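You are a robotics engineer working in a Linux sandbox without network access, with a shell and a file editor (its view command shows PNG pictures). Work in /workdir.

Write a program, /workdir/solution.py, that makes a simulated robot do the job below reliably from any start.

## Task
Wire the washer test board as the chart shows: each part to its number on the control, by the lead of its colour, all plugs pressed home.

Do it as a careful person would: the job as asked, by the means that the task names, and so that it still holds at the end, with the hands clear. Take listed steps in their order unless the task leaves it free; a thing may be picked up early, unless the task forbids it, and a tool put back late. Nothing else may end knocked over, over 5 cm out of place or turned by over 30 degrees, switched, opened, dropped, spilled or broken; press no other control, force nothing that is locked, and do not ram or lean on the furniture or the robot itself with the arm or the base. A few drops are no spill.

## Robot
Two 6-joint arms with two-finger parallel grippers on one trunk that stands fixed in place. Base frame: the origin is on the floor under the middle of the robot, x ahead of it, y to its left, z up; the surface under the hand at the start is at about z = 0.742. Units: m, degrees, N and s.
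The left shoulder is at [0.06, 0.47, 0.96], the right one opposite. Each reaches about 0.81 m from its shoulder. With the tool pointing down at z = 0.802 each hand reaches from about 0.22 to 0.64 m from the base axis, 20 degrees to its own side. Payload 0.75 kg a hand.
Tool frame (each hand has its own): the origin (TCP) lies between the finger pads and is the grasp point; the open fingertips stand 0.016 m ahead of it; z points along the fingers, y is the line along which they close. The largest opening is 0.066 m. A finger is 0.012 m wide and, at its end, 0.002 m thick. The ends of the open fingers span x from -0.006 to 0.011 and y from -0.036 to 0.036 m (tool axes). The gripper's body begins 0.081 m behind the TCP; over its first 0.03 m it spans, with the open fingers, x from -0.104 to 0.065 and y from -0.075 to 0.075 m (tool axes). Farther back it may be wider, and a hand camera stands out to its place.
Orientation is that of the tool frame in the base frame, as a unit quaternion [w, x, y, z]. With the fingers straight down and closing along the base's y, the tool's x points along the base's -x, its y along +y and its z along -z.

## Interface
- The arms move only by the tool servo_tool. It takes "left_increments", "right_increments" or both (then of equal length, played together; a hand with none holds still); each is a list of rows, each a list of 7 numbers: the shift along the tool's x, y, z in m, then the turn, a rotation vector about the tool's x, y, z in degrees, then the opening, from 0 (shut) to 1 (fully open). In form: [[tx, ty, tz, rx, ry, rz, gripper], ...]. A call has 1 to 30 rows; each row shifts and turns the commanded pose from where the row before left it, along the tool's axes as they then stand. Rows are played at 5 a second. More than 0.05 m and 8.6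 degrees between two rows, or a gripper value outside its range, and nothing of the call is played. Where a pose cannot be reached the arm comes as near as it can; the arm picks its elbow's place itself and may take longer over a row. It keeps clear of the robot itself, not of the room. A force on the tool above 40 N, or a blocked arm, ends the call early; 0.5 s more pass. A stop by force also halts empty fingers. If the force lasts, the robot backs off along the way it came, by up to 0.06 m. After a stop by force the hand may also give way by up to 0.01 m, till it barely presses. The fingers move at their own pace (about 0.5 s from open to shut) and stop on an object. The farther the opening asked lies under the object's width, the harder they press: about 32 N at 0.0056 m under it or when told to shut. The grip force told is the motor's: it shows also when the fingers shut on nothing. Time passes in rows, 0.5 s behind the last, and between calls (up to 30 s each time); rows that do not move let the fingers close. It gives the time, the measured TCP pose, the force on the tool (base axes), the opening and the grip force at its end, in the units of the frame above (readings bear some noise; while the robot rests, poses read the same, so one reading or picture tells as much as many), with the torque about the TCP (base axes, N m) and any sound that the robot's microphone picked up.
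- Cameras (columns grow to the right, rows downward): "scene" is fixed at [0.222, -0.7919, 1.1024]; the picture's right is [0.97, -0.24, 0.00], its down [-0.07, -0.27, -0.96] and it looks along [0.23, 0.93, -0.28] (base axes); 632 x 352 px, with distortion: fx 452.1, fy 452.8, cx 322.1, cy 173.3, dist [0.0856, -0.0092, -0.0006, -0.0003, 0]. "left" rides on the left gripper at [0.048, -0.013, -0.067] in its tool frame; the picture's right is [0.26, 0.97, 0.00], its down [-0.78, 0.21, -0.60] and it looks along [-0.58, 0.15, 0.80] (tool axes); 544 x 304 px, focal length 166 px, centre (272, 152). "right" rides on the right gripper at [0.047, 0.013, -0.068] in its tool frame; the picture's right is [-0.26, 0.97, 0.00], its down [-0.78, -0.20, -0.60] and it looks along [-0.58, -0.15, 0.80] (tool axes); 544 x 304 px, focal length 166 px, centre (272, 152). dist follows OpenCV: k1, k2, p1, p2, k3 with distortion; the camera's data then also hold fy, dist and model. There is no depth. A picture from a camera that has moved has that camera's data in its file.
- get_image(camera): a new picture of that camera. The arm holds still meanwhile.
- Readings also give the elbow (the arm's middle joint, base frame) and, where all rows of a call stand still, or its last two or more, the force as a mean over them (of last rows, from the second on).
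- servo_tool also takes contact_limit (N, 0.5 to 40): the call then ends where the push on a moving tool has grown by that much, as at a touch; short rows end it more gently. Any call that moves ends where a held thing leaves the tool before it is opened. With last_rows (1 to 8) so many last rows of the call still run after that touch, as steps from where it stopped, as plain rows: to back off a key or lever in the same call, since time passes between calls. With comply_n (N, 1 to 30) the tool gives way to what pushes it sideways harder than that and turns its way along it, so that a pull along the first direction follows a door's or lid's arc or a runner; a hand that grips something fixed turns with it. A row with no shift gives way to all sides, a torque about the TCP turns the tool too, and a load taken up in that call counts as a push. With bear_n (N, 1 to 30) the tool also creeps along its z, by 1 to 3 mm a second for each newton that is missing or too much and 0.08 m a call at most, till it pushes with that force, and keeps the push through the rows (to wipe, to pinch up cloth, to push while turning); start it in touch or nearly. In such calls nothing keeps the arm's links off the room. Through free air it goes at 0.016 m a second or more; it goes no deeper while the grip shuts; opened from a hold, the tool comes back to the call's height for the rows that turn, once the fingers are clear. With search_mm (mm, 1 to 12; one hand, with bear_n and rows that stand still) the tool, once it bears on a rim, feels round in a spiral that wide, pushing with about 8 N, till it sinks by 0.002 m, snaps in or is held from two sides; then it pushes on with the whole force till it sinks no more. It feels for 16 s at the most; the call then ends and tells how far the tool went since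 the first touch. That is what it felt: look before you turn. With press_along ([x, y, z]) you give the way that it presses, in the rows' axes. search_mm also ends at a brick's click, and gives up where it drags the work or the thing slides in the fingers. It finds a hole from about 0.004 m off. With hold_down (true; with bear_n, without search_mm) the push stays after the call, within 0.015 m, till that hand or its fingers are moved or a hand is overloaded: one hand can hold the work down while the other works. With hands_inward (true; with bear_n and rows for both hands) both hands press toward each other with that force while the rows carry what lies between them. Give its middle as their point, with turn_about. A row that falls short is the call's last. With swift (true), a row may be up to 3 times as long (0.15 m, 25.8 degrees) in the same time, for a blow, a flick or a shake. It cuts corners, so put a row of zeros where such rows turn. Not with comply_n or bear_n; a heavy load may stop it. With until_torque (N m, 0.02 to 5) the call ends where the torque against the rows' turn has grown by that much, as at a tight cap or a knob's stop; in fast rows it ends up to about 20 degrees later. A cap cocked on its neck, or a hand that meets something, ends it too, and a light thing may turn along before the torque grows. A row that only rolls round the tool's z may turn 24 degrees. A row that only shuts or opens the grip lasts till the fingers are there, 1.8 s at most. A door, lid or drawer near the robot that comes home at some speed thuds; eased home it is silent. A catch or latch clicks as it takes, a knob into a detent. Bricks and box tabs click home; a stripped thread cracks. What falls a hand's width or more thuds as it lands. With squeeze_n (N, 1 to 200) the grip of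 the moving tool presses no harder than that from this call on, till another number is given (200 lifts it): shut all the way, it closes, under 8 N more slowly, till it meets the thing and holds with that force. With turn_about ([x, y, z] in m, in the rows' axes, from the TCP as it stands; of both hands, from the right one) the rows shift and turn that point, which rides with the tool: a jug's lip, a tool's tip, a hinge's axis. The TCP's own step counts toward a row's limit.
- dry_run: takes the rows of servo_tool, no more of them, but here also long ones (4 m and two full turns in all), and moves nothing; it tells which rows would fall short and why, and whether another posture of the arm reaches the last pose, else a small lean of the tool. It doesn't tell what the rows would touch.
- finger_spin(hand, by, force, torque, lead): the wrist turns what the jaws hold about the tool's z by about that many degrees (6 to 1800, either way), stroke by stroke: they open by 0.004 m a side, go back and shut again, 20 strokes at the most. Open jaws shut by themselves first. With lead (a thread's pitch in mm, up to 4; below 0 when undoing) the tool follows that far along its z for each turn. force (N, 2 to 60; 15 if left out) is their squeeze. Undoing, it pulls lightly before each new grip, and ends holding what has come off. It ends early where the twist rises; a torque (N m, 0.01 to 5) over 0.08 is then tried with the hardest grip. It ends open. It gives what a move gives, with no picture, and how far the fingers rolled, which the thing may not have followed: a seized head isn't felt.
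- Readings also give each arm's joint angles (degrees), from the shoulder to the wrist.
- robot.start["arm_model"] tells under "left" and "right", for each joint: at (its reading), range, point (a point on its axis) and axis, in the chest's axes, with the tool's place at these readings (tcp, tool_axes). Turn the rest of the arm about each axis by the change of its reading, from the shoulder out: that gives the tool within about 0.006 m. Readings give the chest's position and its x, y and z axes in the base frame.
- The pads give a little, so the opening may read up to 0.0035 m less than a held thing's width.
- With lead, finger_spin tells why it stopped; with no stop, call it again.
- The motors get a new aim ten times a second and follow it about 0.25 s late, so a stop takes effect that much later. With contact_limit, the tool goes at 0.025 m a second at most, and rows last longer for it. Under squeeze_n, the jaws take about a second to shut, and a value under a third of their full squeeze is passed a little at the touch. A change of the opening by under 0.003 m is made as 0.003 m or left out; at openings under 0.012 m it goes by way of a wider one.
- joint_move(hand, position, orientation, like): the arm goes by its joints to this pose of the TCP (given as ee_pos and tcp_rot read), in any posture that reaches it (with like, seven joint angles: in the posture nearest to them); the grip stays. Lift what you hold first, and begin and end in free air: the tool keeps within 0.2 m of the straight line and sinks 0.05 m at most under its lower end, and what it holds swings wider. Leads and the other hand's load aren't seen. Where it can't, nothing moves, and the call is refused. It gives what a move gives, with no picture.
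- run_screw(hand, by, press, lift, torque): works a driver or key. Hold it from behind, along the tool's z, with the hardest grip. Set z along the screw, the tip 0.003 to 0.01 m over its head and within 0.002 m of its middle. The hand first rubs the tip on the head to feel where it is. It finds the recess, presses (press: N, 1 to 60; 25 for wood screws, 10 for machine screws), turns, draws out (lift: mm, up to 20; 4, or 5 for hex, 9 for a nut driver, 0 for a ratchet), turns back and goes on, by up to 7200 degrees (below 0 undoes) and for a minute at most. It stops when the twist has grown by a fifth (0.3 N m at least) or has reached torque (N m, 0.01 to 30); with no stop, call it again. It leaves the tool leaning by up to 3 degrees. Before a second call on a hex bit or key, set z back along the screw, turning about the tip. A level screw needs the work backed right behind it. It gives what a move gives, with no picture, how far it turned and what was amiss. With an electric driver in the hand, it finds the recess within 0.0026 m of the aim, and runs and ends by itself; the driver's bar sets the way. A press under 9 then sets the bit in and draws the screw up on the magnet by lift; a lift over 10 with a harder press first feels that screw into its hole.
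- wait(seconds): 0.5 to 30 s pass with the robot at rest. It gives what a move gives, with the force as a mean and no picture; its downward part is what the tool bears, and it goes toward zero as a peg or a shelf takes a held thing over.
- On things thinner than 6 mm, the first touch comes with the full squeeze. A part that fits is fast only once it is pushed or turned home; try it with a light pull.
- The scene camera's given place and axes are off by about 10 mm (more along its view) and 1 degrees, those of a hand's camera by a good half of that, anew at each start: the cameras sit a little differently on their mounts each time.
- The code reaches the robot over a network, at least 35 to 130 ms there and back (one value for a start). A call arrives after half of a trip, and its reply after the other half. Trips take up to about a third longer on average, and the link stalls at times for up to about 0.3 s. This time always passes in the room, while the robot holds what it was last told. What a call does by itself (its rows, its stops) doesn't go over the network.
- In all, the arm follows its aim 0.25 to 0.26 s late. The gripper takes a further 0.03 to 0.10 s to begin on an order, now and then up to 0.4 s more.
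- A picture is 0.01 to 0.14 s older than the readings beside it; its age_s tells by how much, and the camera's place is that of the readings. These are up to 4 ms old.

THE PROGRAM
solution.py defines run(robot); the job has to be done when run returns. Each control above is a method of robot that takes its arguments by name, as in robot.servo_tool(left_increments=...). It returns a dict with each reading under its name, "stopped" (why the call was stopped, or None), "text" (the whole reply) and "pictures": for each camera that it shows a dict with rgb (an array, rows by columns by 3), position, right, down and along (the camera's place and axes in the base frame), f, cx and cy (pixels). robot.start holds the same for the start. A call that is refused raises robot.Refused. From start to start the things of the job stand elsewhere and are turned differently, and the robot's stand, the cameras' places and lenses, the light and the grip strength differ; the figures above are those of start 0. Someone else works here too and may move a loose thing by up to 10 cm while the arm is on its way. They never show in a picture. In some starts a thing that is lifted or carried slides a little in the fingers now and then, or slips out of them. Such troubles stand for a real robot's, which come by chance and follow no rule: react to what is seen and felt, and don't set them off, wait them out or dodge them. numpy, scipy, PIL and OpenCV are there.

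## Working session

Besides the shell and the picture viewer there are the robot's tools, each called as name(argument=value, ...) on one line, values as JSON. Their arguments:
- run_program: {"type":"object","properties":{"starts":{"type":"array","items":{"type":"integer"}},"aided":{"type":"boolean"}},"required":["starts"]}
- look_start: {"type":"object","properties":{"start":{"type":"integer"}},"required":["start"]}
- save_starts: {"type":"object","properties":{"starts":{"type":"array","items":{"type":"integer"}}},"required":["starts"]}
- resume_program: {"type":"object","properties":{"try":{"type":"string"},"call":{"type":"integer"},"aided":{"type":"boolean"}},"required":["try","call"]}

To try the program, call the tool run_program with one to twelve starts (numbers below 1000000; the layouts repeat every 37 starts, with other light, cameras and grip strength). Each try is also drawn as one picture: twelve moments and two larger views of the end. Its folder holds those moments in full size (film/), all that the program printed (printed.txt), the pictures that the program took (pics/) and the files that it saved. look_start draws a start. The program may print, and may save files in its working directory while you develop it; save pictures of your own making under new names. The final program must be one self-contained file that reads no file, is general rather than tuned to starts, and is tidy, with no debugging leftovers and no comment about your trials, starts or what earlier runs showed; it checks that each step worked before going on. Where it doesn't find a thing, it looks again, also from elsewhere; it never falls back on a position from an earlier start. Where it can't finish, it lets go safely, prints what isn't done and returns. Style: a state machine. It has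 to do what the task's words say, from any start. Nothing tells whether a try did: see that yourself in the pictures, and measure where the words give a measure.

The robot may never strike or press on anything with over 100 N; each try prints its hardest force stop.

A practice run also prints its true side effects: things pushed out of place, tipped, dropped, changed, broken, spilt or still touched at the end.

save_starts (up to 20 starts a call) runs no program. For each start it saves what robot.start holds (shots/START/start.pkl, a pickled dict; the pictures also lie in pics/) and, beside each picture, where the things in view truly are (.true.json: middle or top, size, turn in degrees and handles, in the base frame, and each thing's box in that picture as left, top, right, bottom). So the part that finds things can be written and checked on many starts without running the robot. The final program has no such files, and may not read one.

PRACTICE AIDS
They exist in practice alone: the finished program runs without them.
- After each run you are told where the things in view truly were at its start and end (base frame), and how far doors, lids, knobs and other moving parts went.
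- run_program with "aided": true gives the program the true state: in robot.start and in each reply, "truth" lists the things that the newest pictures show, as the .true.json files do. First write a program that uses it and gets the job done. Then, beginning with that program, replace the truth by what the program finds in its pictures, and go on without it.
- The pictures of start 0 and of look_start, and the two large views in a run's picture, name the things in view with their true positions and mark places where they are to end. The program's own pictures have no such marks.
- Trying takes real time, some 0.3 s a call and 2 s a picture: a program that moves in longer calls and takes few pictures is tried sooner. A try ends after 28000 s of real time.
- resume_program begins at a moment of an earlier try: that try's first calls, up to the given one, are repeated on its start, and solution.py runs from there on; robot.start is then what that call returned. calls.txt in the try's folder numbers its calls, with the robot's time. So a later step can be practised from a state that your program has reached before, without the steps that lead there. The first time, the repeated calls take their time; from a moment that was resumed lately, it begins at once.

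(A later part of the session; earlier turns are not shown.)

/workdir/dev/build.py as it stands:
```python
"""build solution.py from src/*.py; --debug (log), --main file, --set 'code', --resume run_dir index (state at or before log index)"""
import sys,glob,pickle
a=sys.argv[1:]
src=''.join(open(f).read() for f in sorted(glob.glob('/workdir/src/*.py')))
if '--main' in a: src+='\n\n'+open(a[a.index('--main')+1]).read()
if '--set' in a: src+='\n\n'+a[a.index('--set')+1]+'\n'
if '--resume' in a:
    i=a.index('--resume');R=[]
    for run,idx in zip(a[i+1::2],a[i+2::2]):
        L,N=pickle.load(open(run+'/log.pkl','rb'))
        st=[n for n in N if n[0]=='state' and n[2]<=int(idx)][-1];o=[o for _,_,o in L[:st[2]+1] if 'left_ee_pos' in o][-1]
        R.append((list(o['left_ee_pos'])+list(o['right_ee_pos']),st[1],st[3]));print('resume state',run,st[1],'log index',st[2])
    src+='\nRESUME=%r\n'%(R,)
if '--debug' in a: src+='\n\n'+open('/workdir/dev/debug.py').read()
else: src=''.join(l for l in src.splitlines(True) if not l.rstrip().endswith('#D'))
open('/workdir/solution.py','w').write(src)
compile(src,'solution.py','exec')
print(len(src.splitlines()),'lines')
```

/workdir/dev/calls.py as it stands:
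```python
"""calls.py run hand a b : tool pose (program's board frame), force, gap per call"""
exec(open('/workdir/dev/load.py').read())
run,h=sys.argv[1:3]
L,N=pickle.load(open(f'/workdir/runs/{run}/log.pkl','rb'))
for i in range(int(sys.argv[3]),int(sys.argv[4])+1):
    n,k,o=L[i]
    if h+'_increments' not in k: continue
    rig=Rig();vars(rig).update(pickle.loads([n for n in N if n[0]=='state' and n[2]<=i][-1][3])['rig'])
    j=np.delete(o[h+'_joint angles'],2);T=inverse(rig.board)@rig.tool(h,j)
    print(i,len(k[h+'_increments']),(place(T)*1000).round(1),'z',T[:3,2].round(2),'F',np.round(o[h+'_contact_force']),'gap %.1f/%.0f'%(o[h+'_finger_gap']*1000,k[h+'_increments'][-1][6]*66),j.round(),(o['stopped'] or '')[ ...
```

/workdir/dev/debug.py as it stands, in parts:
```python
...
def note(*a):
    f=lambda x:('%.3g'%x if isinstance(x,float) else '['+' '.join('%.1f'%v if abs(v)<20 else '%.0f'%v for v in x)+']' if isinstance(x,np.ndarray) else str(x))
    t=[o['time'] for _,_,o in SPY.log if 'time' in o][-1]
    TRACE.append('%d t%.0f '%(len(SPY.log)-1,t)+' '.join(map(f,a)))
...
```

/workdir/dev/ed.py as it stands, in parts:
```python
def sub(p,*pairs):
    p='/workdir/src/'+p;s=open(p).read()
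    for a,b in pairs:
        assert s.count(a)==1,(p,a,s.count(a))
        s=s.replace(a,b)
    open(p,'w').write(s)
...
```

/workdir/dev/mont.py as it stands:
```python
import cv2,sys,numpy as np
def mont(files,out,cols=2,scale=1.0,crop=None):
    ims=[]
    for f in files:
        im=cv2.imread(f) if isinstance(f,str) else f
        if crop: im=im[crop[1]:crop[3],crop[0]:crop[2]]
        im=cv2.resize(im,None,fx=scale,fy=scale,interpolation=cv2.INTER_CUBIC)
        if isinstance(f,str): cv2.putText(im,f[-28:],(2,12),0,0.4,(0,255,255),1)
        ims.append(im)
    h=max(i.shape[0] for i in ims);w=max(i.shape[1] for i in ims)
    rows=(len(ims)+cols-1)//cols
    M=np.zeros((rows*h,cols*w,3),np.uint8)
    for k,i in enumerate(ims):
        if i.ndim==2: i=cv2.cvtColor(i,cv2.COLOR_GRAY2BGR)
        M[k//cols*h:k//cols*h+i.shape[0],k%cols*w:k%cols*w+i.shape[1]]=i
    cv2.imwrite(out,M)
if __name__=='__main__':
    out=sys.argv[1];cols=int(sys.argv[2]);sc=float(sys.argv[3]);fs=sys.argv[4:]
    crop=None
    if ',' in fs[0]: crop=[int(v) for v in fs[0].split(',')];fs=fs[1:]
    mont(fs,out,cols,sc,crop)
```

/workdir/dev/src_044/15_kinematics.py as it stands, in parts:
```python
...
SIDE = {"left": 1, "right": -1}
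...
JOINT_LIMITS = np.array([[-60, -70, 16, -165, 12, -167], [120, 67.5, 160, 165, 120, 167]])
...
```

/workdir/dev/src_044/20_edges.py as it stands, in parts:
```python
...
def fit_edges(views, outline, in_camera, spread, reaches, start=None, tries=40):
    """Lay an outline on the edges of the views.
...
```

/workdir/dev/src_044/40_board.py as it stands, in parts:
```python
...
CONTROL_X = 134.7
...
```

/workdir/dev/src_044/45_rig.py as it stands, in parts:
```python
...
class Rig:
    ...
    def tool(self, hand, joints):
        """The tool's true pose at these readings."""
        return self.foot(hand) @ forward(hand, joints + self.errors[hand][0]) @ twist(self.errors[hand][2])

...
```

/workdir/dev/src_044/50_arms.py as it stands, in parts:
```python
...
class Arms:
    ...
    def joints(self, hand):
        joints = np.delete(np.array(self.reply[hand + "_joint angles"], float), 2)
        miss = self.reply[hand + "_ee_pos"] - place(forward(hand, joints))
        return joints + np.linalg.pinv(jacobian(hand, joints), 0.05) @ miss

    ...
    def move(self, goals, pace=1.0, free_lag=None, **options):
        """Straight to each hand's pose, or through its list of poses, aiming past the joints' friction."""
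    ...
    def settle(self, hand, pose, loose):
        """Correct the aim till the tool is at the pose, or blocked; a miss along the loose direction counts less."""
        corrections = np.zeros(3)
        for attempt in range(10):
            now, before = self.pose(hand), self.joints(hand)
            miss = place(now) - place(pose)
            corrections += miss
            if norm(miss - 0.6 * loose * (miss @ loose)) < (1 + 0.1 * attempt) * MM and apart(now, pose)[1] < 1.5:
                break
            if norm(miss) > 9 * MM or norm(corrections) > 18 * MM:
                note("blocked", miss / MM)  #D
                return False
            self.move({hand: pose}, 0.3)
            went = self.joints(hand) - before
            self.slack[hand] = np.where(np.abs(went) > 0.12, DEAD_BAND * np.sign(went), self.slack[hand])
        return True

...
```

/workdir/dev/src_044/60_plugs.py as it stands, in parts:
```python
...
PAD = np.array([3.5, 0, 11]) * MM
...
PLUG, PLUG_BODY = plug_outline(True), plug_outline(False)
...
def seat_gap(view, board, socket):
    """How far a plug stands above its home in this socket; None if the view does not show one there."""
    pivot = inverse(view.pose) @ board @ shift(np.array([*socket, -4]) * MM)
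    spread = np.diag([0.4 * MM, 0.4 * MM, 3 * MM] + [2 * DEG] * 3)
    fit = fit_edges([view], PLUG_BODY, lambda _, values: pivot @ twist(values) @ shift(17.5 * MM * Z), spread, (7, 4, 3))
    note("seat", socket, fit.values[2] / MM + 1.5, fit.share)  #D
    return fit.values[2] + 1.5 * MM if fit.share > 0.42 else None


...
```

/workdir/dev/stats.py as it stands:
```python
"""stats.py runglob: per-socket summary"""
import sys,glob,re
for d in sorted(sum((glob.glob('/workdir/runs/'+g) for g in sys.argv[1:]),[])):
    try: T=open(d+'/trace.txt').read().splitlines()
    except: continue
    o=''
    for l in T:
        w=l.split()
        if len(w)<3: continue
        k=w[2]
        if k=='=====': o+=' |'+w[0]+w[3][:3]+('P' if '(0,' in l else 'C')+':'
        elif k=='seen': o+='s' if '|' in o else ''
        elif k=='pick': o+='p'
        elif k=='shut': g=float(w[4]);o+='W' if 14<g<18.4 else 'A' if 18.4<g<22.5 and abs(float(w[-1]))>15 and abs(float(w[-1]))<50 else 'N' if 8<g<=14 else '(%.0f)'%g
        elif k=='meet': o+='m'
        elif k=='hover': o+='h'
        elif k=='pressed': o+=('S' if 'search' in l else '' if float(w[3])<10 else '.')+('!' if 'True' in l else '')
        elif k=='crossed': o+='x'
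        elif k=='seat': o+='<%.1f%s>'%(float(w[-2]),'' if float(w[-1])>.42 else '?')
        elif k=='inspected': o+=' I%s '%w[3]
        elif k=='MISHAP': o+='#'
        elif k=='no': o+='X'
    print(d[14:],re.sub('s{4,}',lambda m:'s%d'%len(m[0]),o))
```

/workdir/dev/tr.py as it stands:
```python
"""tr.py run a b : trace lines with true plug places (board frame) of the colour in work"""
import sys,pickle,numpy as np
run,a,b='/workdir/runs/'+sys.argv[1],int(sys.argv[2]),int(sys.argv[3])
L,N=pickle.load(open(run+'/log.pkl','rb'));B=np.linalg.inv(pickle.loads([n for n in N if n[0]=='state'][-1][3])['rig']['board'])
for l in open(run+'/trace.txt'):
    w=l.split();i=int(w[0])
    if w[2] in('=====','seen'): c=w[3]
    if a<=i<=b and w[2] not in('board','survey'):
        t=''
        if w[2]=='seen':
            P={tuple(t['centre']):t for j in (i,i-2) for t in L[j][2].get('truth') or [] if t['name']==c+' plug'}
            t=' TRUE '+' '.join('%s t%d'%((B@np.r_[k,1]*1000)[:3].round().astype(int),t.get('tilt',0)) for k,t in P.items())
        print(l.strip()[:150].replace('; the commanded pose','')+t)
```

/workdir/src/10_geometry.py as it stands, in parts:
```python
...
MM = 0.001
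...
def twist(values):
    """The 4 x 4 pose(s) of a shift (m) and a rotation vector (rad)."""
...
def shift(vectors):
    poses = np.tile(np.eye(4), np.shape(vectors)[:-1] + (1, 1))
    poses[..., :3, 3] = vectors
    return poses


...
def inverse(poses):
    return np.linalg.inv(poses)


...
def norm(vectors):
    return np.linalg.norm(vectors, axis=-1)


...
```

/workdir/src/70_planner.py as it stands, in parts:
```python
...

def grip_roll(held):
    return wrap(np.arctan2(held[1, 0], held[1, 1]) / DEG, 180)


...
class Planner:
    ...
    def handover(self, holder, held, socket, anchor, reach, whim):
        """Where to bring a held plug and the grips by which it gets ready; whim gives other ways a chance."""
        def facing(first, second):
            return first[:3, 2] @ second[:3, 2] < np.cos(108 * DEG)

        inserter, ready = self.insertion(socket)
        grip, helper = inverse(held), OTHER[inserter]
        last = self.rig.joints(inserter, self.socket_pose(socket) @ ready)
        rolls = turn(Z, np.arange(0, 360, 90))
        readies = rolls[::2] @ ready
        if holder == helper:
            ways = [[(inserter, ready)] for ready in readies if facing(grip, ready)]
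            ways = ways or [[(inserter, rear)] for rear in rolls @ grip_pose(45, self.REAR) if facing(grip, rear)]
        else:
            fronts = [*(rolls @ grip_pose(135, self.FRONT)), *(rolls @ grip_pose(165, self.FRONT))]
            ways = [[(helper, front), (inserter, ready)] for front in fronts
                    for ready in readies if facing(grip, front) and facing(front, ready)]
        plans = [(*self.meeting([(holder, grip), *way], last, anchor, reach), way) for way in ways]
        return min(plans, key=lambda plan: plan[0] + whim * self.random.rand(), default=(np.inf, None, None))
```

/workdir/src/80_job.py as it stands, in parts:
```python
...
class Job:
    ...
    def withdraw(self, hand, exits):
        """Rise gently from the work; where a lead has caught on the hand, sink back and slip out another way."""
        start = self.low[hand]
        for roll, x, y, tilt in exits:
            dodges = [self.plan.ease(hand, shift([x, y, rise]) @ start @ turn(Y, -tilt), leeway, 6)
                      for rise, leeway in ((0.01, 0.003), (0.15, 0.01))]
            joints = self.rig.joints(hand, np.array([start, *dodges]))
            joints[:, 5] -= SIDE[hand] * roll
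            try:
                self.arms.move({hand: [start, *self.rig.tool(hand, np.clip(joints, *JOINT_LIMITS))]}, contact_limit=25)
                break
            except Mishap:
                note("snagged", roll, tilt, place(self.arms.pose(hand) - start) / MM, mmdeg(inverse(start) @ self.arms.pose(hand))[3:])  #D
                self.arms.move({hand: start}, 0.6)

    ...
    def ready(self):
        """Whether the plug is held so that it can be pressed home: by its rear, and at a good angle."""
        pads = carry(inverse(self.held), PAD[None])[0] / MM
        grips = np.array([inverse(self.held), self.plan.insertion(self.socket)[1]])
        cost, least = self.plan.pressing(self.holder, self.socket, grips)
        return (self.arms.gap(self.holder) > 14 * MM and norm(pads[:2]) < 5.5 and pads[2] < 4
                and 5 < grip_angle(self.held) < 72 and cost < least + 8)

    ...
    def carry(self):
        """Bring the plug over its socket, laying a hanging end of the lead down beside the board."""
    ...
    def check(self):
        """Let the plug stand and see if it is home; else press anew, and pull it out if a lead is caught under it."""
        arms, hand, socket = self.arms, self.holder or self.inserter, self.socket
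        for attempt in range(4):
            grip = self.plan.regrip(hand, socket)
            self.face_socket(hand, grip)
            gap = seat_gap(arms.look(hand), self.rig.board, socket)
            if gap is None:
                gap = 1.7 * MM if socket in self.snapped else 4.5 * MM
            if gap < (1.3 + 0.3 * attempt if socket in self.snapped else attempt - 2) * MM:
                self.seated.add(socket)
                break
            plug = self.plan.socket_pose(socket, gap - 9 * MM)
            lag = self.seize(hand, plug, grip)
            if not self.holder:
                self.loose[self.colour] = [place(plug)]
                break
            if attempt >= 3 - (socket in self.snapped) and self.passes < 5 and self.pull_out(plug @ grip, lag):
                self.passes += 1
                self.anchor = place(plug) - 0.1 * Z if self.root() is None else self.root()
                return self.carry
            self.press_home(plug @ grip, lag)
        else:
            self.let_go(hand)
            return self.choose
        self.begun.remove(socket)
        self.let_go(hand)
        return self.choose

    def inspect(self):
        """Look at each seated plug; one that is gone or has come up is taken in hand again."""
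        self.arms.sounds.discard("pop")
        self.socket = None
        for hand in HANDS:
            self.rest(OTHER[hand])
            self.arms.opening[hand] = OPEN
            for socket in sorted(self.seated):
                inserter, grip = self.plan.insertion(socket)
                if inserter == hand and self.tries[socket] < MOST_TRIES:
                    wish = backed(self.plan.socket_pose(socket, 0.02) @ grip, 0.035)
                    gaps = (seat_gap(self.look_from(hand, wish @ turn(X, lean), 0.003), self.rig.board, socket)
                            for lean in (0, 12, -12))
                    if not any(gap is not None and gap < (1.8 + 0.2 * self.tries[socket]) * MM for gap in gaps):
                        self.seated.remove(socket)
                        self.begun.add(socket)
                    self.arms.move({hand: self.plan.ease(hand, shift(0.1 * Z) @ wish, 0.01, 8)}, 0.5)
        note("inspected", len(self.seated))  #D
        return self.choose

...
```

```bash
cd /workdir; grep -h "snagged" runs/0[45]*/trace.txt | cut -c1-120 | head -40; grep -l snagged runs/0[45]*/trace.txt; grep -n "contact_limit" dev/src_0*/80_job.py | cut -c1-200
```

```text
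364 t667 snagged 0 0 0 0 [-11.9 -0.8 42]
365 t674 snagged 0.04 0 0 30 [23 -6.1 16.9]
366 t678 snagged 0 0.07 0 0 [-18.9 14.1 21]
367 t682 snagged 0 -0.07 0 0 [9.0 -4.3 -0.4]
916 t1522 snagged 0 -0.07 0 0 [-9.6 -26 0.4]
917 t1525 snagged 0.04 0 0 30 [-13.7 -26 1.3]
411 t707 snagged 0 0 0 0 [-30 -20 84]
412 t719 snagged 0.04 0 0 30 [22 -5.3 63]
413 t725 snagged 0 0.07 0 0 [-16.2 27 17.3]
414 t729 snagged 0 -0.07 0 0 [8.7 -6.7 2.3]
613 t1068 snagged 0 0 0 0 [-20 8.0 38]
614 t1077 snagged 0.04 0 0 30 [35 9.5 63]
615 t1086 snagged 0 0.07 0 0 [-19.4 72 33]
616 t1090 snagged 0 -0.07 0 0 [1.0 38 13.8]
617 t1091 snagged 0 0 50 0 [1.1 38 13.9]
618 t1093 snagged 0 0 -50 0 [1.3 39 14.1]
621 t1099 snagged 0 0 0 0 [3.3 16.0 5.8]
622 t1105 snagged 0.04 0 0 30 [39 11.4 32]
623 t1110 snagged 0 0.07 0 0 [-1.7 42 -3.0]
624 t1116 snagged 0 -0.07 0 0 [21 -38 8.2]
4 t1068 snagged 0 0 0 [-19.5 8.9 12.2] [-4.8 6.2 1.6]
5 t1077 snagged 50 0 0 [-9.2 -44 25] [49 5.9 -0.7]
4 t1068 snagged 0 0 0 [-17.3 8.7 12.4] [-4.5 5.7 1.7]
7 t1080 snagged -40 0 35 [-23 -28 -21] [35 12.8 -151]
10 t1097 snagged 40 0 -35 [31 94 59] [-34 -8.6 42]
4 t1068 snagged 0 0 [-16.6 4.8 13.8] [-3.5 5.0 0.9]
6 t1075 snagged -115 0 [9.0 -43 6.7] [0.8 -0.8 -100]
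8 t1084 snagged 115 0 [-27 -4.1 -13.0] [2.3 3.1 86]
4 t707 snagged 0 0 [-27 -15.0 73] [1.2 2.7 4.8]
6 t716 snagged -115 0 [9.0 -40 -0.6] [8.0 2.0 -103]
8 t728 snagged 115 0 [-27 24 17.0] [2.7 -5.4 117]
10 t740 snagged 0 30 [29 0.9 26] [-2.7 -25 4.3]
4 t1067 snagged 0 0 [-16.4 4.7 14.1] [-3.5 4.9 0.8]
runs/041_start112/trace.txt
runs/041_start133/trace.txt
runs/051_start155/trace.txt
runs/051_start161/trace.txt
runs/053_start161/trace.txt
runs/055_start161/trace.txt
runs/057_start161/trace.txt
runs/058_start155/trace.txt
runs/059_start161/trace.txt
dev/src_020/80_job.py:316:                arms.move({hand: shift(-3 * MM * Z) @ arms.pose(hand)}, contact_limit=0.5)
dev/src_044/80_job.py:67:                self.arms.move({hand: route}, 0.5, contact_limit=20)
```

```bash
cd /workdir && cat > dev/snags.py <<'E'
exec(open('/workdir/dev/load.py').read())
for d in sorted(sum((glob.glob('runs/'+g) for g in sys.argv[1:]),[])):
    L,N=pickle.load(open(d+'/log.pkl','rb'))
    F=[]
    for i,(n,k,o) in enumerate(L):
        if k.get('contact_limit',0)>1:
            h='left' if 'left_increments' in k else 'right'
            if o['stopped']: print(d[5:],i,k['contact_limit'],o['stopped'][:150],np.round(o[h+'_contact_force']))
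            else: F.append(norm(np.array(o[h+'_contact_force'])))
    print(d[5:],np.round(F))
E
python3 dev/snags.py 051_start155 051_start161 059_* 058_* 041_start112 041_start133 051_start156 | cut -c1-260
```

```text
041_start112 364 20 stopped in row 7 (left hand): the force on the tool changed by as much as was asked; the commanded pose now lies on the row's line, as far along as th [ 4. -3. -2.]
041_start112 365 20 stopped in row 13 (left hand): the force on the tool changed by as much as was asked; the commanded pose now lies on the row's line, as far along as t [ 1. -1. -1.]
041_start112 366 20 stopped in row 12 (left hand): the force on the tool changed by as much as was asked; the commanded pose now lies on the row's line, as far along as t [-6.  6.  1.]
041_start112 367 20 stopped in row 6 (left hand): the force on the tool changed by as much as was asked; the commanded pose now lies on the row's line, as far along as th [ 7. -7. -1.]
041_start112 [ 5.  3.  3.  3.  4. 13.  4.  3.  3.  2.]
041_start133 916 20 stopped in row 21 (left hand): the force on the tool changed by as much as was asked; the commanded pose now lies on the row's line, as far along as t [ 3. -4.  1.]
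041_start133 917 20 stopped in row 10 (left hand): the force on the tool changed by as much as was asked; the commanded pose now lies on the row's line, as far along as t [-3.  3. -0.]
041_start133 [4. 4. 3. 5. 3. 4. 5. 4. 4. 3. 1.]
051_start155 411 28 stopped in row 10 (left hand): the force on the tool changed by as much as was asked; the commanded pose now lies on the row's line, as far along as t [ 2. -4. -2.]
051_start155 412 28 stopped in row 18 (left hand): the force on the tool changed by as much as was asked; the commanded pose now lies on the row's line, as far along as t [ 1. -3. -2.]
051_start155 413 28 stopped in row 12 (left hand): the force on the tool changed by as much as was asked; the commanded pose now lies on the row's line, as far along as t [ 1. -0. -4.]
051_start155 414 28 stopped in row 7 (left hand): the force on the tool changed by as much as was asked; the commanded pose now lies on the row's line, as far along as th [ 6. -8. -1.]
051_start155 [4. 3. 3. 3. 3. 3. 3. 4. 3. 3.]
051_start156 [3. 3. 4. 4. 4. 3. 3. 4. 4. 4. 4. 4.]
051_start161 613 28 stopped in row 7 (left hand): the force on the tool changed by as much as was asked; the commanded pose now lies on the row's line, as far along as th [ 1. -2. -5.]
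051_start161 614 28 stopped in row 17 (left hand): the force on the tool changed by as much as was asked; the commanded pose now lies on the row's line, as far along as t [ 1. -0. -2.]
051_start161 615 28 stopped in row 15 (left hand): the force on the tool changed by as much as was asked; the commanded pose now lies on the row's line, as far along as t [ 0. -3. -4.]
051_start161 616 28 stopped in row 4 (left hand): the force on the tool changed by as much as was asked; the commanded pose now lies on the row's line, as far along as th [ 2. -4.  5.]
051_start161 617 28 stopped in row 2 (left hand): the force on the tool changed by as much as was asked; the commanded pose now lies on the row's line, as far along as th [ 1. -3.  5.]
051_start161 618 28 stopped in row 2 (left hand): the force on the tool changed by as much as was asked; the commanded pose now lies on the row's line, as far along as th [ 2. -2.  4.]
051_start161 621 28 stopped in row 4 (left hand): the force on the tool changed by as much as was asked; the commanded pose now lies on the row's line, as far along as th [ 2. -1. -6.]
051_start161 622 28 stopped in row 13 (left hand): the force on the tool changed by as much as was asked; the commanded pose now lies on the row's line, as far along as t [ 4. -1. -5.]
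051_start161 623 28 stopped in row 11 (left hand): the force on the tool changed by as much as was asked; the commanded pose now lies on the row's line, as far along as t [ 2. -0. -6.]
051_start161 624 28 stopped in row 8 (left hand): the force on the tool changed by as much as was asked; the commanded pose now lies on the row's line, as far along as th [ 3. -1. -3.]
051_start161 [ 4.  4.  3.  4.  4.  3.  4.  3.  3.  3. 21.  4.  4.  3.]
058_start155 4 25 stopped in row 5 (left hand): the force on the tool changed by as much as was asked; the commanded pose now lies on the row's line, as far along as th [0. 0. 2.]
058_start155 6 25 stopped in row 16 (left hand): the force on the tool changed by as much as was asked; the commanded pose now lies on the row's line, as far along as t [ 4. -7.  3.]
058_start155 8 25 stopped in row 19 (left hand): the force on the tool changed by as much as was asked; the commanded pose now lies on the row's line, as far along as t [-1.  0. -1.]
058_start155 10 25 stopped in row 8 (left hand): the force on the tool changed by as much as was asked; the commanded pose now lies on the row's line, as far along as th [ 1. -4. -2.]
058_start155 [2.]
059_start161 4 25 stopped in row 4 (left hand): the force on the tool changed by as much as was asked; the commanded pose now lies on the row's line, as far along as th [-1. -1. -5.]
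059_start161 [4.]
```

```bash
cd /workdir && cat > dev/seat3.py <<'E'
import sys,glob,pickle,collections
for d in sorted(sum((glob.glob('runs/'+g) for g in sys.argv[1:]),[])):
    L,N=pickle.load(open(d+'/log.pkl','rb'))
    st=[n for n in N if n[0]=='state' and n[1]=='inspect']
    if not st: continue
    T=[l.split() for l in open(d+'/trace.txt')]
    S=collections.defaultdict(list)
    for w in T:
        if len(w)>3 and w[2]=='seat' and int(w[0])>st[-1][2]: S[eval(w[3]+w[4])].append('%.1f%s'%(float(w[5]),L[int(w[0])][1]['camera'][0]))
    print(d[5:],*['%-9s'%','.join(S[k]) for k in sorted(S)])
print(sorted(S))
E
python3 dev/seat3.py '051_*' '041_*'
```

```text
041_start112 1.3r      0.1r      0.8l      1.6l      1.8l      -0.9r     0.2r      0.3l      0.4l      0.3l     
041_start115 1.1r      0.4r      1.0l      0.4l      1.2l      -0.4r     -0.7r     -0.4l     0.4l      1.6l     
041_start117 1.4r      -0.2r     0.4r      0.9l      1.7l      0.2r      -1.4r     -1.6r     0.1l      -0.2l    
041_start128 1.2r      1.1r      1.6r      0.6l      0.5l      -1.1r     0.3r      0.2r      0.1r      0.6l     
041_start132 0.7r      -0.3r     0.6r      1.1l      1.4l      -0.4r     -0.8r     -0.1r     0.1l      0.0l     
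041_start133 0.5r      0.7r      1.5l      1.9l      2.3l,3.1l,1.9l -1.0l     2.6l,2.0l,0.8l 2.2l,1.2l -0.5l    
041_start138 1.2r      0.6r      0.2r      0.6l      1.4l      -0.8r     -0.6r     0.2r      0.2l     
041_start146 1.0r      0.5r      0.2r      0.6l      1.2l      -1.0r     -1.1r     -0.3l     0.3l      0.2l     
051_start155 0.8r      1.7r      0.9l      0.9l      1.1l      -0.6r     2.8r,1.0r 0.3l      -0.2l     -0.6l    
051_start156 1.7r      1.2r      1.0l      1.0l      1.1l      -0.7r     0.3r      1.2l      -0.3l     -0.8l    
051_start157 -0.1r     0.8r      1.1r      1.1l      0.3l      -0.5r     0.4r      -0.5r     0.2l      -0.5l    
051_start158 1.5r      1.4r      0.8r      0.5l      1.2l      -0.2r     -0.8r     -1.2r     -0.7r     -0.8l    
051_start159 0.7r      0.7r      1.4l      1.4l      1.3l      -0.8r     -0.6r     -0.1l     1.3l      -0.5l    
051_start160 1.4r      0.9r      0.8r      0.8l      0.5l      -0.4r     -0.5r     0.4r      -0.2l     0.2l     
051_start161 0.9r      0.9r      -0.0r     2.2l,1.9l 0.8l      -0.4r     -0.9r     -0.8r     2.0l,1.5l 0.7l     
051_start162 1.0r      -0.1r     0.9r      0.9l      1.2l      0.1r      -1.3r     -0.2l     -0.2l     -0.0l    
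051_start163 0.9r      1.2r      0.9l      1.2l      1.2l      -0.2r     -0.6r     0.7l      -0.2l     0.1l     
051_start164 1.5r      0.8r      0.7r      0.8l      0.7l      0.4r      -0.3r     -1.3r     0.2l      0.3l     
051_start165 1.5r      1.1r      0.8r      1.1l      0.7l      -0.3r     -0.4r     -0.6r     -0.2r     -0.7l    
051_start166 -0.2r     0.0r      -0.1r     -0.5l     -0.2l     -1.1r     -0.9r     0.1r      -1.2l     -1.3l    
[(0, -144), (0, -72), (0, 0), (0, 72), (0, 144), (134.7, -104), (134.7, -52), (134.7, 0), (134.7, 52), (134.7, 104)]
```

```bash
cd /workdir && sed -i 's/int(w\[0\])>st\[-1\]\[2\]/(int(w[0])>st[-1][2])!=("CHECK" in __import__("os").environ)/' dev/seat3.py && CHECK=1 python3 dev/seat3.py '051_*' | cut -c1-150
```

```text
051_start155 0.6r      1.1r      0.8l      2.0l,0.4l 1.4l,0.8l -0.5r     -0.3r     -0.1l     1.0l      0.2l     
051_start156 0.4r      0.6r      0.8l      0.7l      0.4l      -0.1r     1.8r,0.8r 0.7l      0.4l      0.5l     
051_start157 0.3r,1.0r 1.2r,1.1r 0.6r,1.6r 0.5l,2.1l,2.9l,2.3l,1.6l,0.9l 0.5l,1.4l -0.3r,-0.7r -0.4r,0.6r -0.2r,-0.9r -0.4l,0.1l -0.1l,-0.3l
051_start158 0.6r      0.4r      0.5r      0.1l      0.3l      -0.4r     -0.2r     -0.3r     -0.0r     -0.1l    
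051_start159 0.2r      0.4r      1.3l,1.4l 1.1l      0.7l      0.1r      -0.5r     0.7l      0.4l      -0.2l    
051_start160 1.1r      1.7r,0.7r 0.5r      0.7l      0.5l      0.1r      0.0r      -0.1r     0.0l      0.1l     
051_start161 0.3r,0.9r 0.8r,0.9r 0.1r,0.5r 0.6l,1.8l 0.7l,3.7l,-0.7l,3.5l,3.0l,0.7l 0.1r,-0.4r -0.1r,-0.8r -0.5r,-0.6r 0.1l,1.1l 0.2l,0.2l
051_start162 0.2r      0.7r      0.9r      0.3l      0.4l      0.1r      -0.4r     0.0l      -0.3l     0.3l     
051_start163 0.5r      0.1r      0.7l      0.3l      1.4l,0.4l -0.1r     -0.0r     1.1l      -0.1l     -0.4l    
051_start164 0.9r,3.4r,2.8r,3.6r,2.8r,1.1r 0.4r,0.5r 0.3r,0.5r 0.3l,0.8l 0.5l,0.6l 0.8r,0.6r -0.4r,-0.3r -0.4r,-0.3r 0.1l,0.4l 1.7l,1.0l,-0.2l
051_start165 0.5r      0.6r      0.4r      0.4l      1.6l,0.1l -0.1r     -0.3r     -0.4r     -0.2r     1.9l,0.1l
051_start166 0.1r      0.4r      0.0r      0.1l      0.6l      -0.2r     -0.6r     -0.3l     -0.3l     -0.6l    
[(0, -144), (0, -72), (0, 0), (0, 72), (0, 144), (134.7, -104), (134.7, -52), (134.7, 0), (134.7, 52), (134.7, 104)]
```

```bash
cd /workdir && python3 dev/stats.py '051_*' | sed -E 's/\|[0-9]+[a-z]{3}[PC]:s{1,3}pp[WN]m[WN]{0,2}h\.{1,3}!\.!<[-0-9.]+> //g; s/(<[-0-9.]+>){10} I10/I10/' | cut -c1-330; cat dev/ed.py
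```

```text
051_start155  |47greP:sppWmWWhhh.!.!<1.1> |193bluC:sppWm(21)Wh......!<-0.3> |250bluP:sppNmNmWWh.!.!<0.8> |415redP:sppWmWh.....<2.0>W.!.!<0.4> |531yelP:sppWmWWh.!.!<1.4>W.....<0.8> |598yelC:sppWmWWh..!.!<1.0><0.9>I10 
051_start156  |156bluC:sppWm(19)Wh...!.!<1.8>W.....<0.8> |318blaC:sppWmWhhhhSmNWhh..!.!<0.7> |435redP:sppW# |453redP:spp# |622yelC:sppWmNWh.!.!<0.4>I10 
051_start157  |109greC:spp |127greC:s7ppNmWWh..!.!<-0.3> |237bluC:sppWm(21)WhSh..!.!<-0.4> |414blaC:s9 |532redP:sppWmWhhhhSmNWh..!.!<0.5> |681redC:sppWm# |817yelC:sppWmNWhhhShS!.!<-0.4><2.1><2.9><2.3><1.4><0.1><-0.3><1.0><1.1><1.6><-0.7><0.6><-0.9> I9  |938redP:<1.6>W.....<0.9>I10 
051_start158  |47greP:sppWmWWhS.!.!<0.4> |161bluC:sppWmWh....!.!<-0.2> |372redP:sppWm(21)Wh..!.!<0.1> |548yelC:ssppNmWh.!.!<-0.0>I10 
051_start159  |47greP:sppWmWWhS.!.!<0.4> |107greC:sppNmWWhS..!.!<0.1> |224bluP:sppWmWh.!.!<1.3>W.....<1.4> |544yelC:sppWmWWh.!.!<0.4>I10 
051_start160  |47greP:sppWm(19)WWh..!.!<1.7>W.....<0.7> |125greC:sppNmNWhS...!.!<0.1> |350blaC:ssppAmWWh.!.!<-0.1> |571yelC:sppWmWWh..!.!<0.0>I10 
051_start161  |47greP:sppWmWWhS.!.!<0.8> |489yelP:sppW# |560yelC:sppWmNWh.!.!<0.1>##<1.8><3.7?><-0.7?><3.5?><1.1><0.2><0.9><0.9><0.5><-0.4><-0.8><-0.6> I9  |665yelP:<3.0?>(2) |675yelP:s4ppWmWWh.!.!<0.7><2.2><1.9>I10 
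051_start162  |104greC:spp# |121greC:spp# |138greC:sppNmNWhS...!.!<0.1> |207bluC:sppWmWhS.!.!<-0.4> |365blaC:s10ppNmNmNWh.!.!<0.0> |644yelC:sppWmWWh.!.!<-0.3>I10 
051_start163  |311blaC:ssppNmWNmNWhSh..!.!<1.1> |507yelP:sppWmWWh.!.!<1.4>W.....<0.4> |573yelC:sppWmNWh.!.!<-0.1>I10 
051_start164  |254blaP:sppWmWhS..!.!<0.9> |409redC:sppNmNWh..!.!<1.7>W.....<1.0> |531yelC:sppWmWWh.!.!<0.1><0.8><0.6><0.4><-0.2><3.4><2.8><3.6><0.5><0.5><0.6><-0.3><-0.3> I9  |620blaP:<2.8>W.....<1.1>I10 
051_start165  |47greP:sppWmWWhS..!.!<0.6> |265blaP:sppWmWhhSh.!.!<0.5> |401redP:sppWm(30)(30)(30)#m(30)(29)(30)(29)#m(30)(30)(28)(30)# |533redP:sppWmWhS.!.!<0.4> |590redC:sppNmNWh.....<1.9>W.!.!<0.1> |654yelP:sppWmWWhS.....<1.6>W.!.!<0.1> |727yelC:sppWmWh.!.!<-0.2>I10 
051_start166  |161bluC:sppWmWhh..!.!<-0.6> |340blaC:sppNmAh.!.!<-0.3> |385redP:sppWmWhS..!.!<0.1> |557yelC:sppWmWWh.!.!<-0.3>I10 
def sub(p,*pairs):
    p='/workdir/src/'+p;s=open(p).read()
    for a,b in pairs:
        assert s.count(a)==1,(p,a,s.count(a))
        s=s.replace(a,b)
    open(p,'w').write(s)
def between(p,a,b,new):
    p='/workdir/src/'+p;s=open(p).read();i=s.index(a);j=s.index(b,i+1) if b else len(s)
    open(p,'w').write(s[:i]+new+s[j:])
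```

```bash
cd /workdir && cat > /tmp/e.py <<'E'
exec(open('/workdir/dev/ed.py').read())
sub('50_arms.py',("""            if norm(miss) > 9 * MM or norm(corrections) > 18 * MM:""","""            if norm(miss) > 9 * MM or norm(corrections) > 18 * MM or norm(self.reply[hand + "_contact_force"]) > 20:"""))
sub('60_plugs.py',("""    fit = fit_edges([view], PLUG_BODY, lambda _, values: pivot @ twist(values) @ shift(17.5 * MM * Z), spread, (7, 4, 3))
    note("seat", socket, fit.values[2] / MM + 1.5, fit.share)  #D
    return fit.values[2] + 1.5 * MM if fit.share > 0.42 else None
""","""    middle, home = shift(17.5 * MM * Z), (-1.8 if socket[0] == CONTROL_X else -1) * MM
    fit = fit_edges([view], PLUG_BODY, lambda _, values: pivot @ twist(values) @ middle, spread, (7, 4, 3))
    note("seat", socket, (fit.values[2] - home) / MM, fit.share)  #D
    return fit.values[2] - home if fit.share > 0.42 else None
"""))
sub('70_planner.py',("""def grip_roll(held):""","""def grip_place(held):
    \"\"\"Where the pads lie in the plug's frame (mm).\"\"\"
    return carry(inverse(held), PAD[None])[0] / MM


def grip_roll(held):"""),
("""        if holder == helper:
""","""        if holder == helper and grip_place(held)[2] < self.FRONT - 6:
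            ways = []
        elif holder == helper:
"""))
sub('80_job.py',("carry(inverse(self.held), PAD[None])[0] / MM","grip_place(self.held)"),
("""        for roll, x, y, tilt in exits:
""","""        for force, (roll, x, y, tilt) in itertools.product((12, 25), exits):
"""),("contact_limit=25)","contact_limit=force)"),
("""                self.arms.move({hand: [start, *self.rig.tool(hand, np.clip(joints, *JOINT_LIMITS))]}, contact_limit=force)
""","""                self.arms.move({hand: route}, contact_limit=force)
"""),
("""            joints[:, 5] -= SIDE[hand] * roll
""","""            joints[:, 5] -= SIDE[hand] * roll
            route = [start, *self.rig.tool(hand, np.clip(joints, *JOINT_LIMITS))]
"""),
('note("snagged", roll','note("snagged", force, roll'),
("""                gap = 1.7 * MM if socket in self.snapped else 4.5 * MM
            if gap < (1.3 + 0.3 * attempt if""","""                gap = 1.4 * MM if socket in self.snapped else 4.5 * MM
            if gap < (1 + 0.3 * attempt if"""),
("(1.8 + 0.2 * self.tries[socket])","(1 + 0.2 * self.tries[socket])"))
E
python3 /tmp/e.py; cat dev/hist.py | head -20; python3 dev/hist.py 051_start164 black P | cut -c1-600; python3 dev/hist.py 051_start157 red P | cut -c1-600
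```

```text
"""hist.py run colour P|C : true height history of the plug at that socket"""
exec(open('/workdir/dev/load.py').read())
d='/workdir/runs/'+sys.argv[1];c=sys.argv[2];s=SOCKETS[c]['PC'.index(sys.argv[3])]
L,N=pickle.load(open(d+'/log.pkl','rb'));B=inverse(pickle.loads([n for n in N if n[0]=='state'][-1][3])['rig']['board'])
last=None;out=[]
for i,(n,k,o) in enumerate(L):
    for t in o.get('truth') or []:
        if t['name']==c+' plug':
            p=(B@np.r_[t['centre'],1])[:3]/MM
            if norm(p[:2]-s)<8 and p[2]<20:
                v=(round(t['centre'][2]*1000),round(t['tilt']/2)*2)
                if v!=last: out.append('%d:%d/%d'%(i,*v))
                last=v
print(sys.argv[1:],*out)
['051_start164', 'black', 'P'] 299:801/0 302:798/0 303:796/0 329:797/6 330:798/4 631:797/4 632:796/2 633:796/0 636:796/4
['051_start157', 'red', 'P'] 578:794/2 593:795/2 628:795/4 629:793/4 630:792/4 673:793/0 674:792/0 675:788/0 695:789/6 697:789/4 714:789/6 716:789/4 883:789/2 947:788/2
```

```bash
cd /workdir && python3 dev/tr.py 051_start164 300 335; python3 dev/calls.py 051_start164 right 304 329 | cut -c1-140;  python3 dev/calls.py 051_start164 left 304 329 | cut -c1-140; python3 dev/tr.py 051_start157 680 712
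```

```text
300 t540 STOP stopped in row 1 (right hand): the force on the tool changed by as much as was asked now lies on the row's line, as 
300 t540 pressed 9 search False [-0.0 0.3 3.9 0.1 -1.0 0.4] [-0.3 0.2 0.8]
301 t540 held right 0.621 72.2 [6.5 14.1] 25.4 moved 0.0803 [0.0 -0.3] -1.38
302 t543 pressed 13 False [-0.1 0.4 6.5 0.0 -1.5 -0.4] [0.6 2.1 11.8]
303 t546 pressed 19 True [-0.4 -0.1 8.7 -0.0 -1.4 -0.4] [-1.5 -0.1 19.3]
304 t548 pressed 18 True [-0.5 -0.1 9.1 0.0 -1.7 -0.2] [-3.9 -2.8 23]
307 t551 seat (0, -144) 0.938 0.713
309 t560 ===== black (134.7, 0) right
315 t567 seen black [70 -319 -40 84] [69 -316 -40 40] [70 -319 -39 83] [72 -317 -38 35] [153 -422 -40 22] TRUE [  75 -312  -39] t90 [   3 -137   13] t0
317 t571 pick right 0.842 0.463 [71 -319 -40] [57 -1.9 -0.6] [-3.3 -75 -4.3]
319 t572 pick right 0.82 0.431 [71 -319 -40] [57 -1.2 0.1] [-3.3 -75 -4.3]
325 t578 straddle 0 [0.2 -0.6 -0.4]
326 t579 shut right 17 [7.0 -0.8 13.8] 75.1 5.03
328 t581 held right 0.782 105 [7.1 13.3] 71.8 moved 0.112 [0.1 -0.6] -3.23
328 t581 meet 3.17 [101 -79 197] [0.9 0.1 0.3] 0.206 [25 13.6 94 44 57 96] [48 49 64 107 43 55] [14.3 25 107 97 75 46]
333 t594 held left right 0.775 160 [7.4 14.0] 76.2 moved 0.293 [0.3 0.7] 4.39
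304 10 [  -0.2 -144.2   27.2] z [ 0.46  0.   -0.89] F [-4. -3. 23.] gap 16.8/0 [ 50.  15. 130. -47.  24.  95.] 
305 6 [   0.  -144.4   27.8] z [ 0.45  0.   -0.89] F [-2. -2.  5.] gap 16.8/0 [ 50.  15. 130. -46.  24.  94.] 
306 2 [  -0.1 -143.3   27.7] z [ 0.45  0.01 -0.89] F [ 1. -1.  1.] gap 31.8/32 [ 50.  15. 130. -46.  24.  94.] 
308 2 [  -0.1 -143.3   27.7] z [ 0.45  0.01 -0.89] F [-1. -1.  2.] gap 31.8/32 [ 50.  15. 130. -46.  24.  94.] 
309 11 [  -2.9 -145.8  192.5] z [ 0.44  0.   -0.9 ] F [-1.  1. -4.] gap 31.8/32 [ 50.  -7. 118. -19.  52.  60.] 
310 10 [ -11.9 -320.4   78.1] z [ 0.19 -0.14 -0.97] F [ 1. -0.  2.] gap 65.8/66 [ 20.  -3. 136. -12.  38. -12.] 
312 6 [  20.6 -338.9   82.6] z [-0.05 -0.08 -1.  ] F [-5. -0.  0.] gap 65.8/66 [ 11.   7. 120.   0.  54. -52.] 
314 7 [  67.2 -384.6   60.7] z [-0.33  0.28 -0.9 ] F [-6.  2. -0.] gap 65.8/66 [  -6.   28.   96.   18.   77. -101.] 
316 8 [  67.4 -292.1   38. ] z [ 0.   -0.25 -0.97] F [ 1. -0.  2.] gap 43.7/44 [ 22.  22. 110. -12.  52. -71.] 
318 2 [  69.  -302.3   -2.9] z [ 0.   -0.25 -0.97] F [1. 0. 2.] gap 43.7/44 [ 21.  27. 112. -14.  46. -70.] 
320 1 [  69.2 -304.3  -14.7] z [-0.01 -0.27 -0.96] F [-5. -2.  2.] gap 27.8/28 [ 21.  29. 111. -15.  46. -69.] 
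321 2 [  71.1 -307.7  -26.8] z [ 0.01 -0.27 -0.96] F [1. 1. 1.] gap 27.8/28 [ 20.  31. 111. -17.  43. -68.] 
322 1 [  67.4 -309.6  -28.3] z [-0.01 -0.27 -0.96] F [-2. -1.  1.] gap 27.8/28 [ 20.  31. 112. -16.  43. -68.] 
323 1 [  70.7 -309.3  -27. ] z [-0.   -0.27 -0.96] F [-4. -2.  1.] gap 27.8/28 [ 20.  31. 111. -17.  43. -68.] 
324 1 [  71.6 -308.1  -27. ] z [-0.   -0.27 -0.96] F [1. 2. 0.] gap 27.8/28 [ 20.  31. 111. -16.  43. -68.] 
325 1 [  68.2 -309.4  -28.4] z [-0.01 -0.27 -0.96] F [ 3.  2. -0.] gap 27.8/28 [ 20.  31. 112. -17.  43. -68.] 
326 2 [  67.1 -310.3  -28.1] z [-0.01 -0.27 -0.96] F [ 1. -0.  0.] gap 17.0/0 [ 20.  31. 112. -17.  43. -68.] 
327 4 [  67.7 -294.4   28.1] z [-0.01 -0.27 -0.96] F [-1. -0. -4.] gap 17.0/0 [ 22.  24. 110. -14.  52. -70.] 
329 30 [  88.5 -116.6  183.1] z [ 0.03  0.49 -0.87] F [ 2.  2. -5.] gap 17.0/0 [25. 14. 94. 35. 61. 69.] 
681 t1119 ===== red (134.7, 104) left
687 t1126 seen red [24 202 -34 71] [25 199 -34 37] [24 199 -34 35] [24 196 -37 38] [24 205 -30 40] TRUE [ 24 205 -34] t68 [ 1 73 13] t1
689 t1130 pick left 0.763 0.538 [24 202 -34] [50 1.2 -29] [3.3 -75 4.3]
691 t1132 pick left 0.785 0.454 [24 202 -34] [48 0.8 -31] [3.3 -75 4.3]
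693 t1134 straddle 0 [-0.5 0.8 -0.5]
694 t1135 shut left 17 [6.8 0.9 11.1] 75.2 -5.16
696 t1136 held left 0.627 88 [6.5 9.5] 71.2 moved -0.183 [-0.3 -1.6] -3.95
696 t1136 meet 2.52 [44 70 209] [0.9 -0.0 0.5] 0.185 [34 29 74 46 65 95] [40 34 73 66 49 6.6] [27 38 87 94 77 54]
697 t1140 STOP stopped in row 4 (left hand): the held thing left the tool is now the measured one
697 t1140 MISHAP meet stopped in row 4 (left hand): the held thing left the tool is now the measured one
700 t1147 ===== red (134.7, 104) left
706 t1153 seen red [28 200 -31 69] [29 196 -36 37] [29 195 -33 39] [-29 74 6.5 37] [27 193 -30 42] TRUE [ 27 202 -30] t53 [ 1 72 14] t5
708 t1157 pick left 0.754 0.43 [28 200 -29] [47 2.7 -33] [3.3 -75 4.3]
710 t1158 pick left 0.784 0.411 [28 200 -30] [46 2.0 -34] [3.3 -75 4.3]
712 t1161 straddle 0 [-0.4 0.7 -0.6]
```

```bash
cd /workdir && cp -r src dev/src_060 && python3 dev/build.py --debug
```

```text
1701 lines
```

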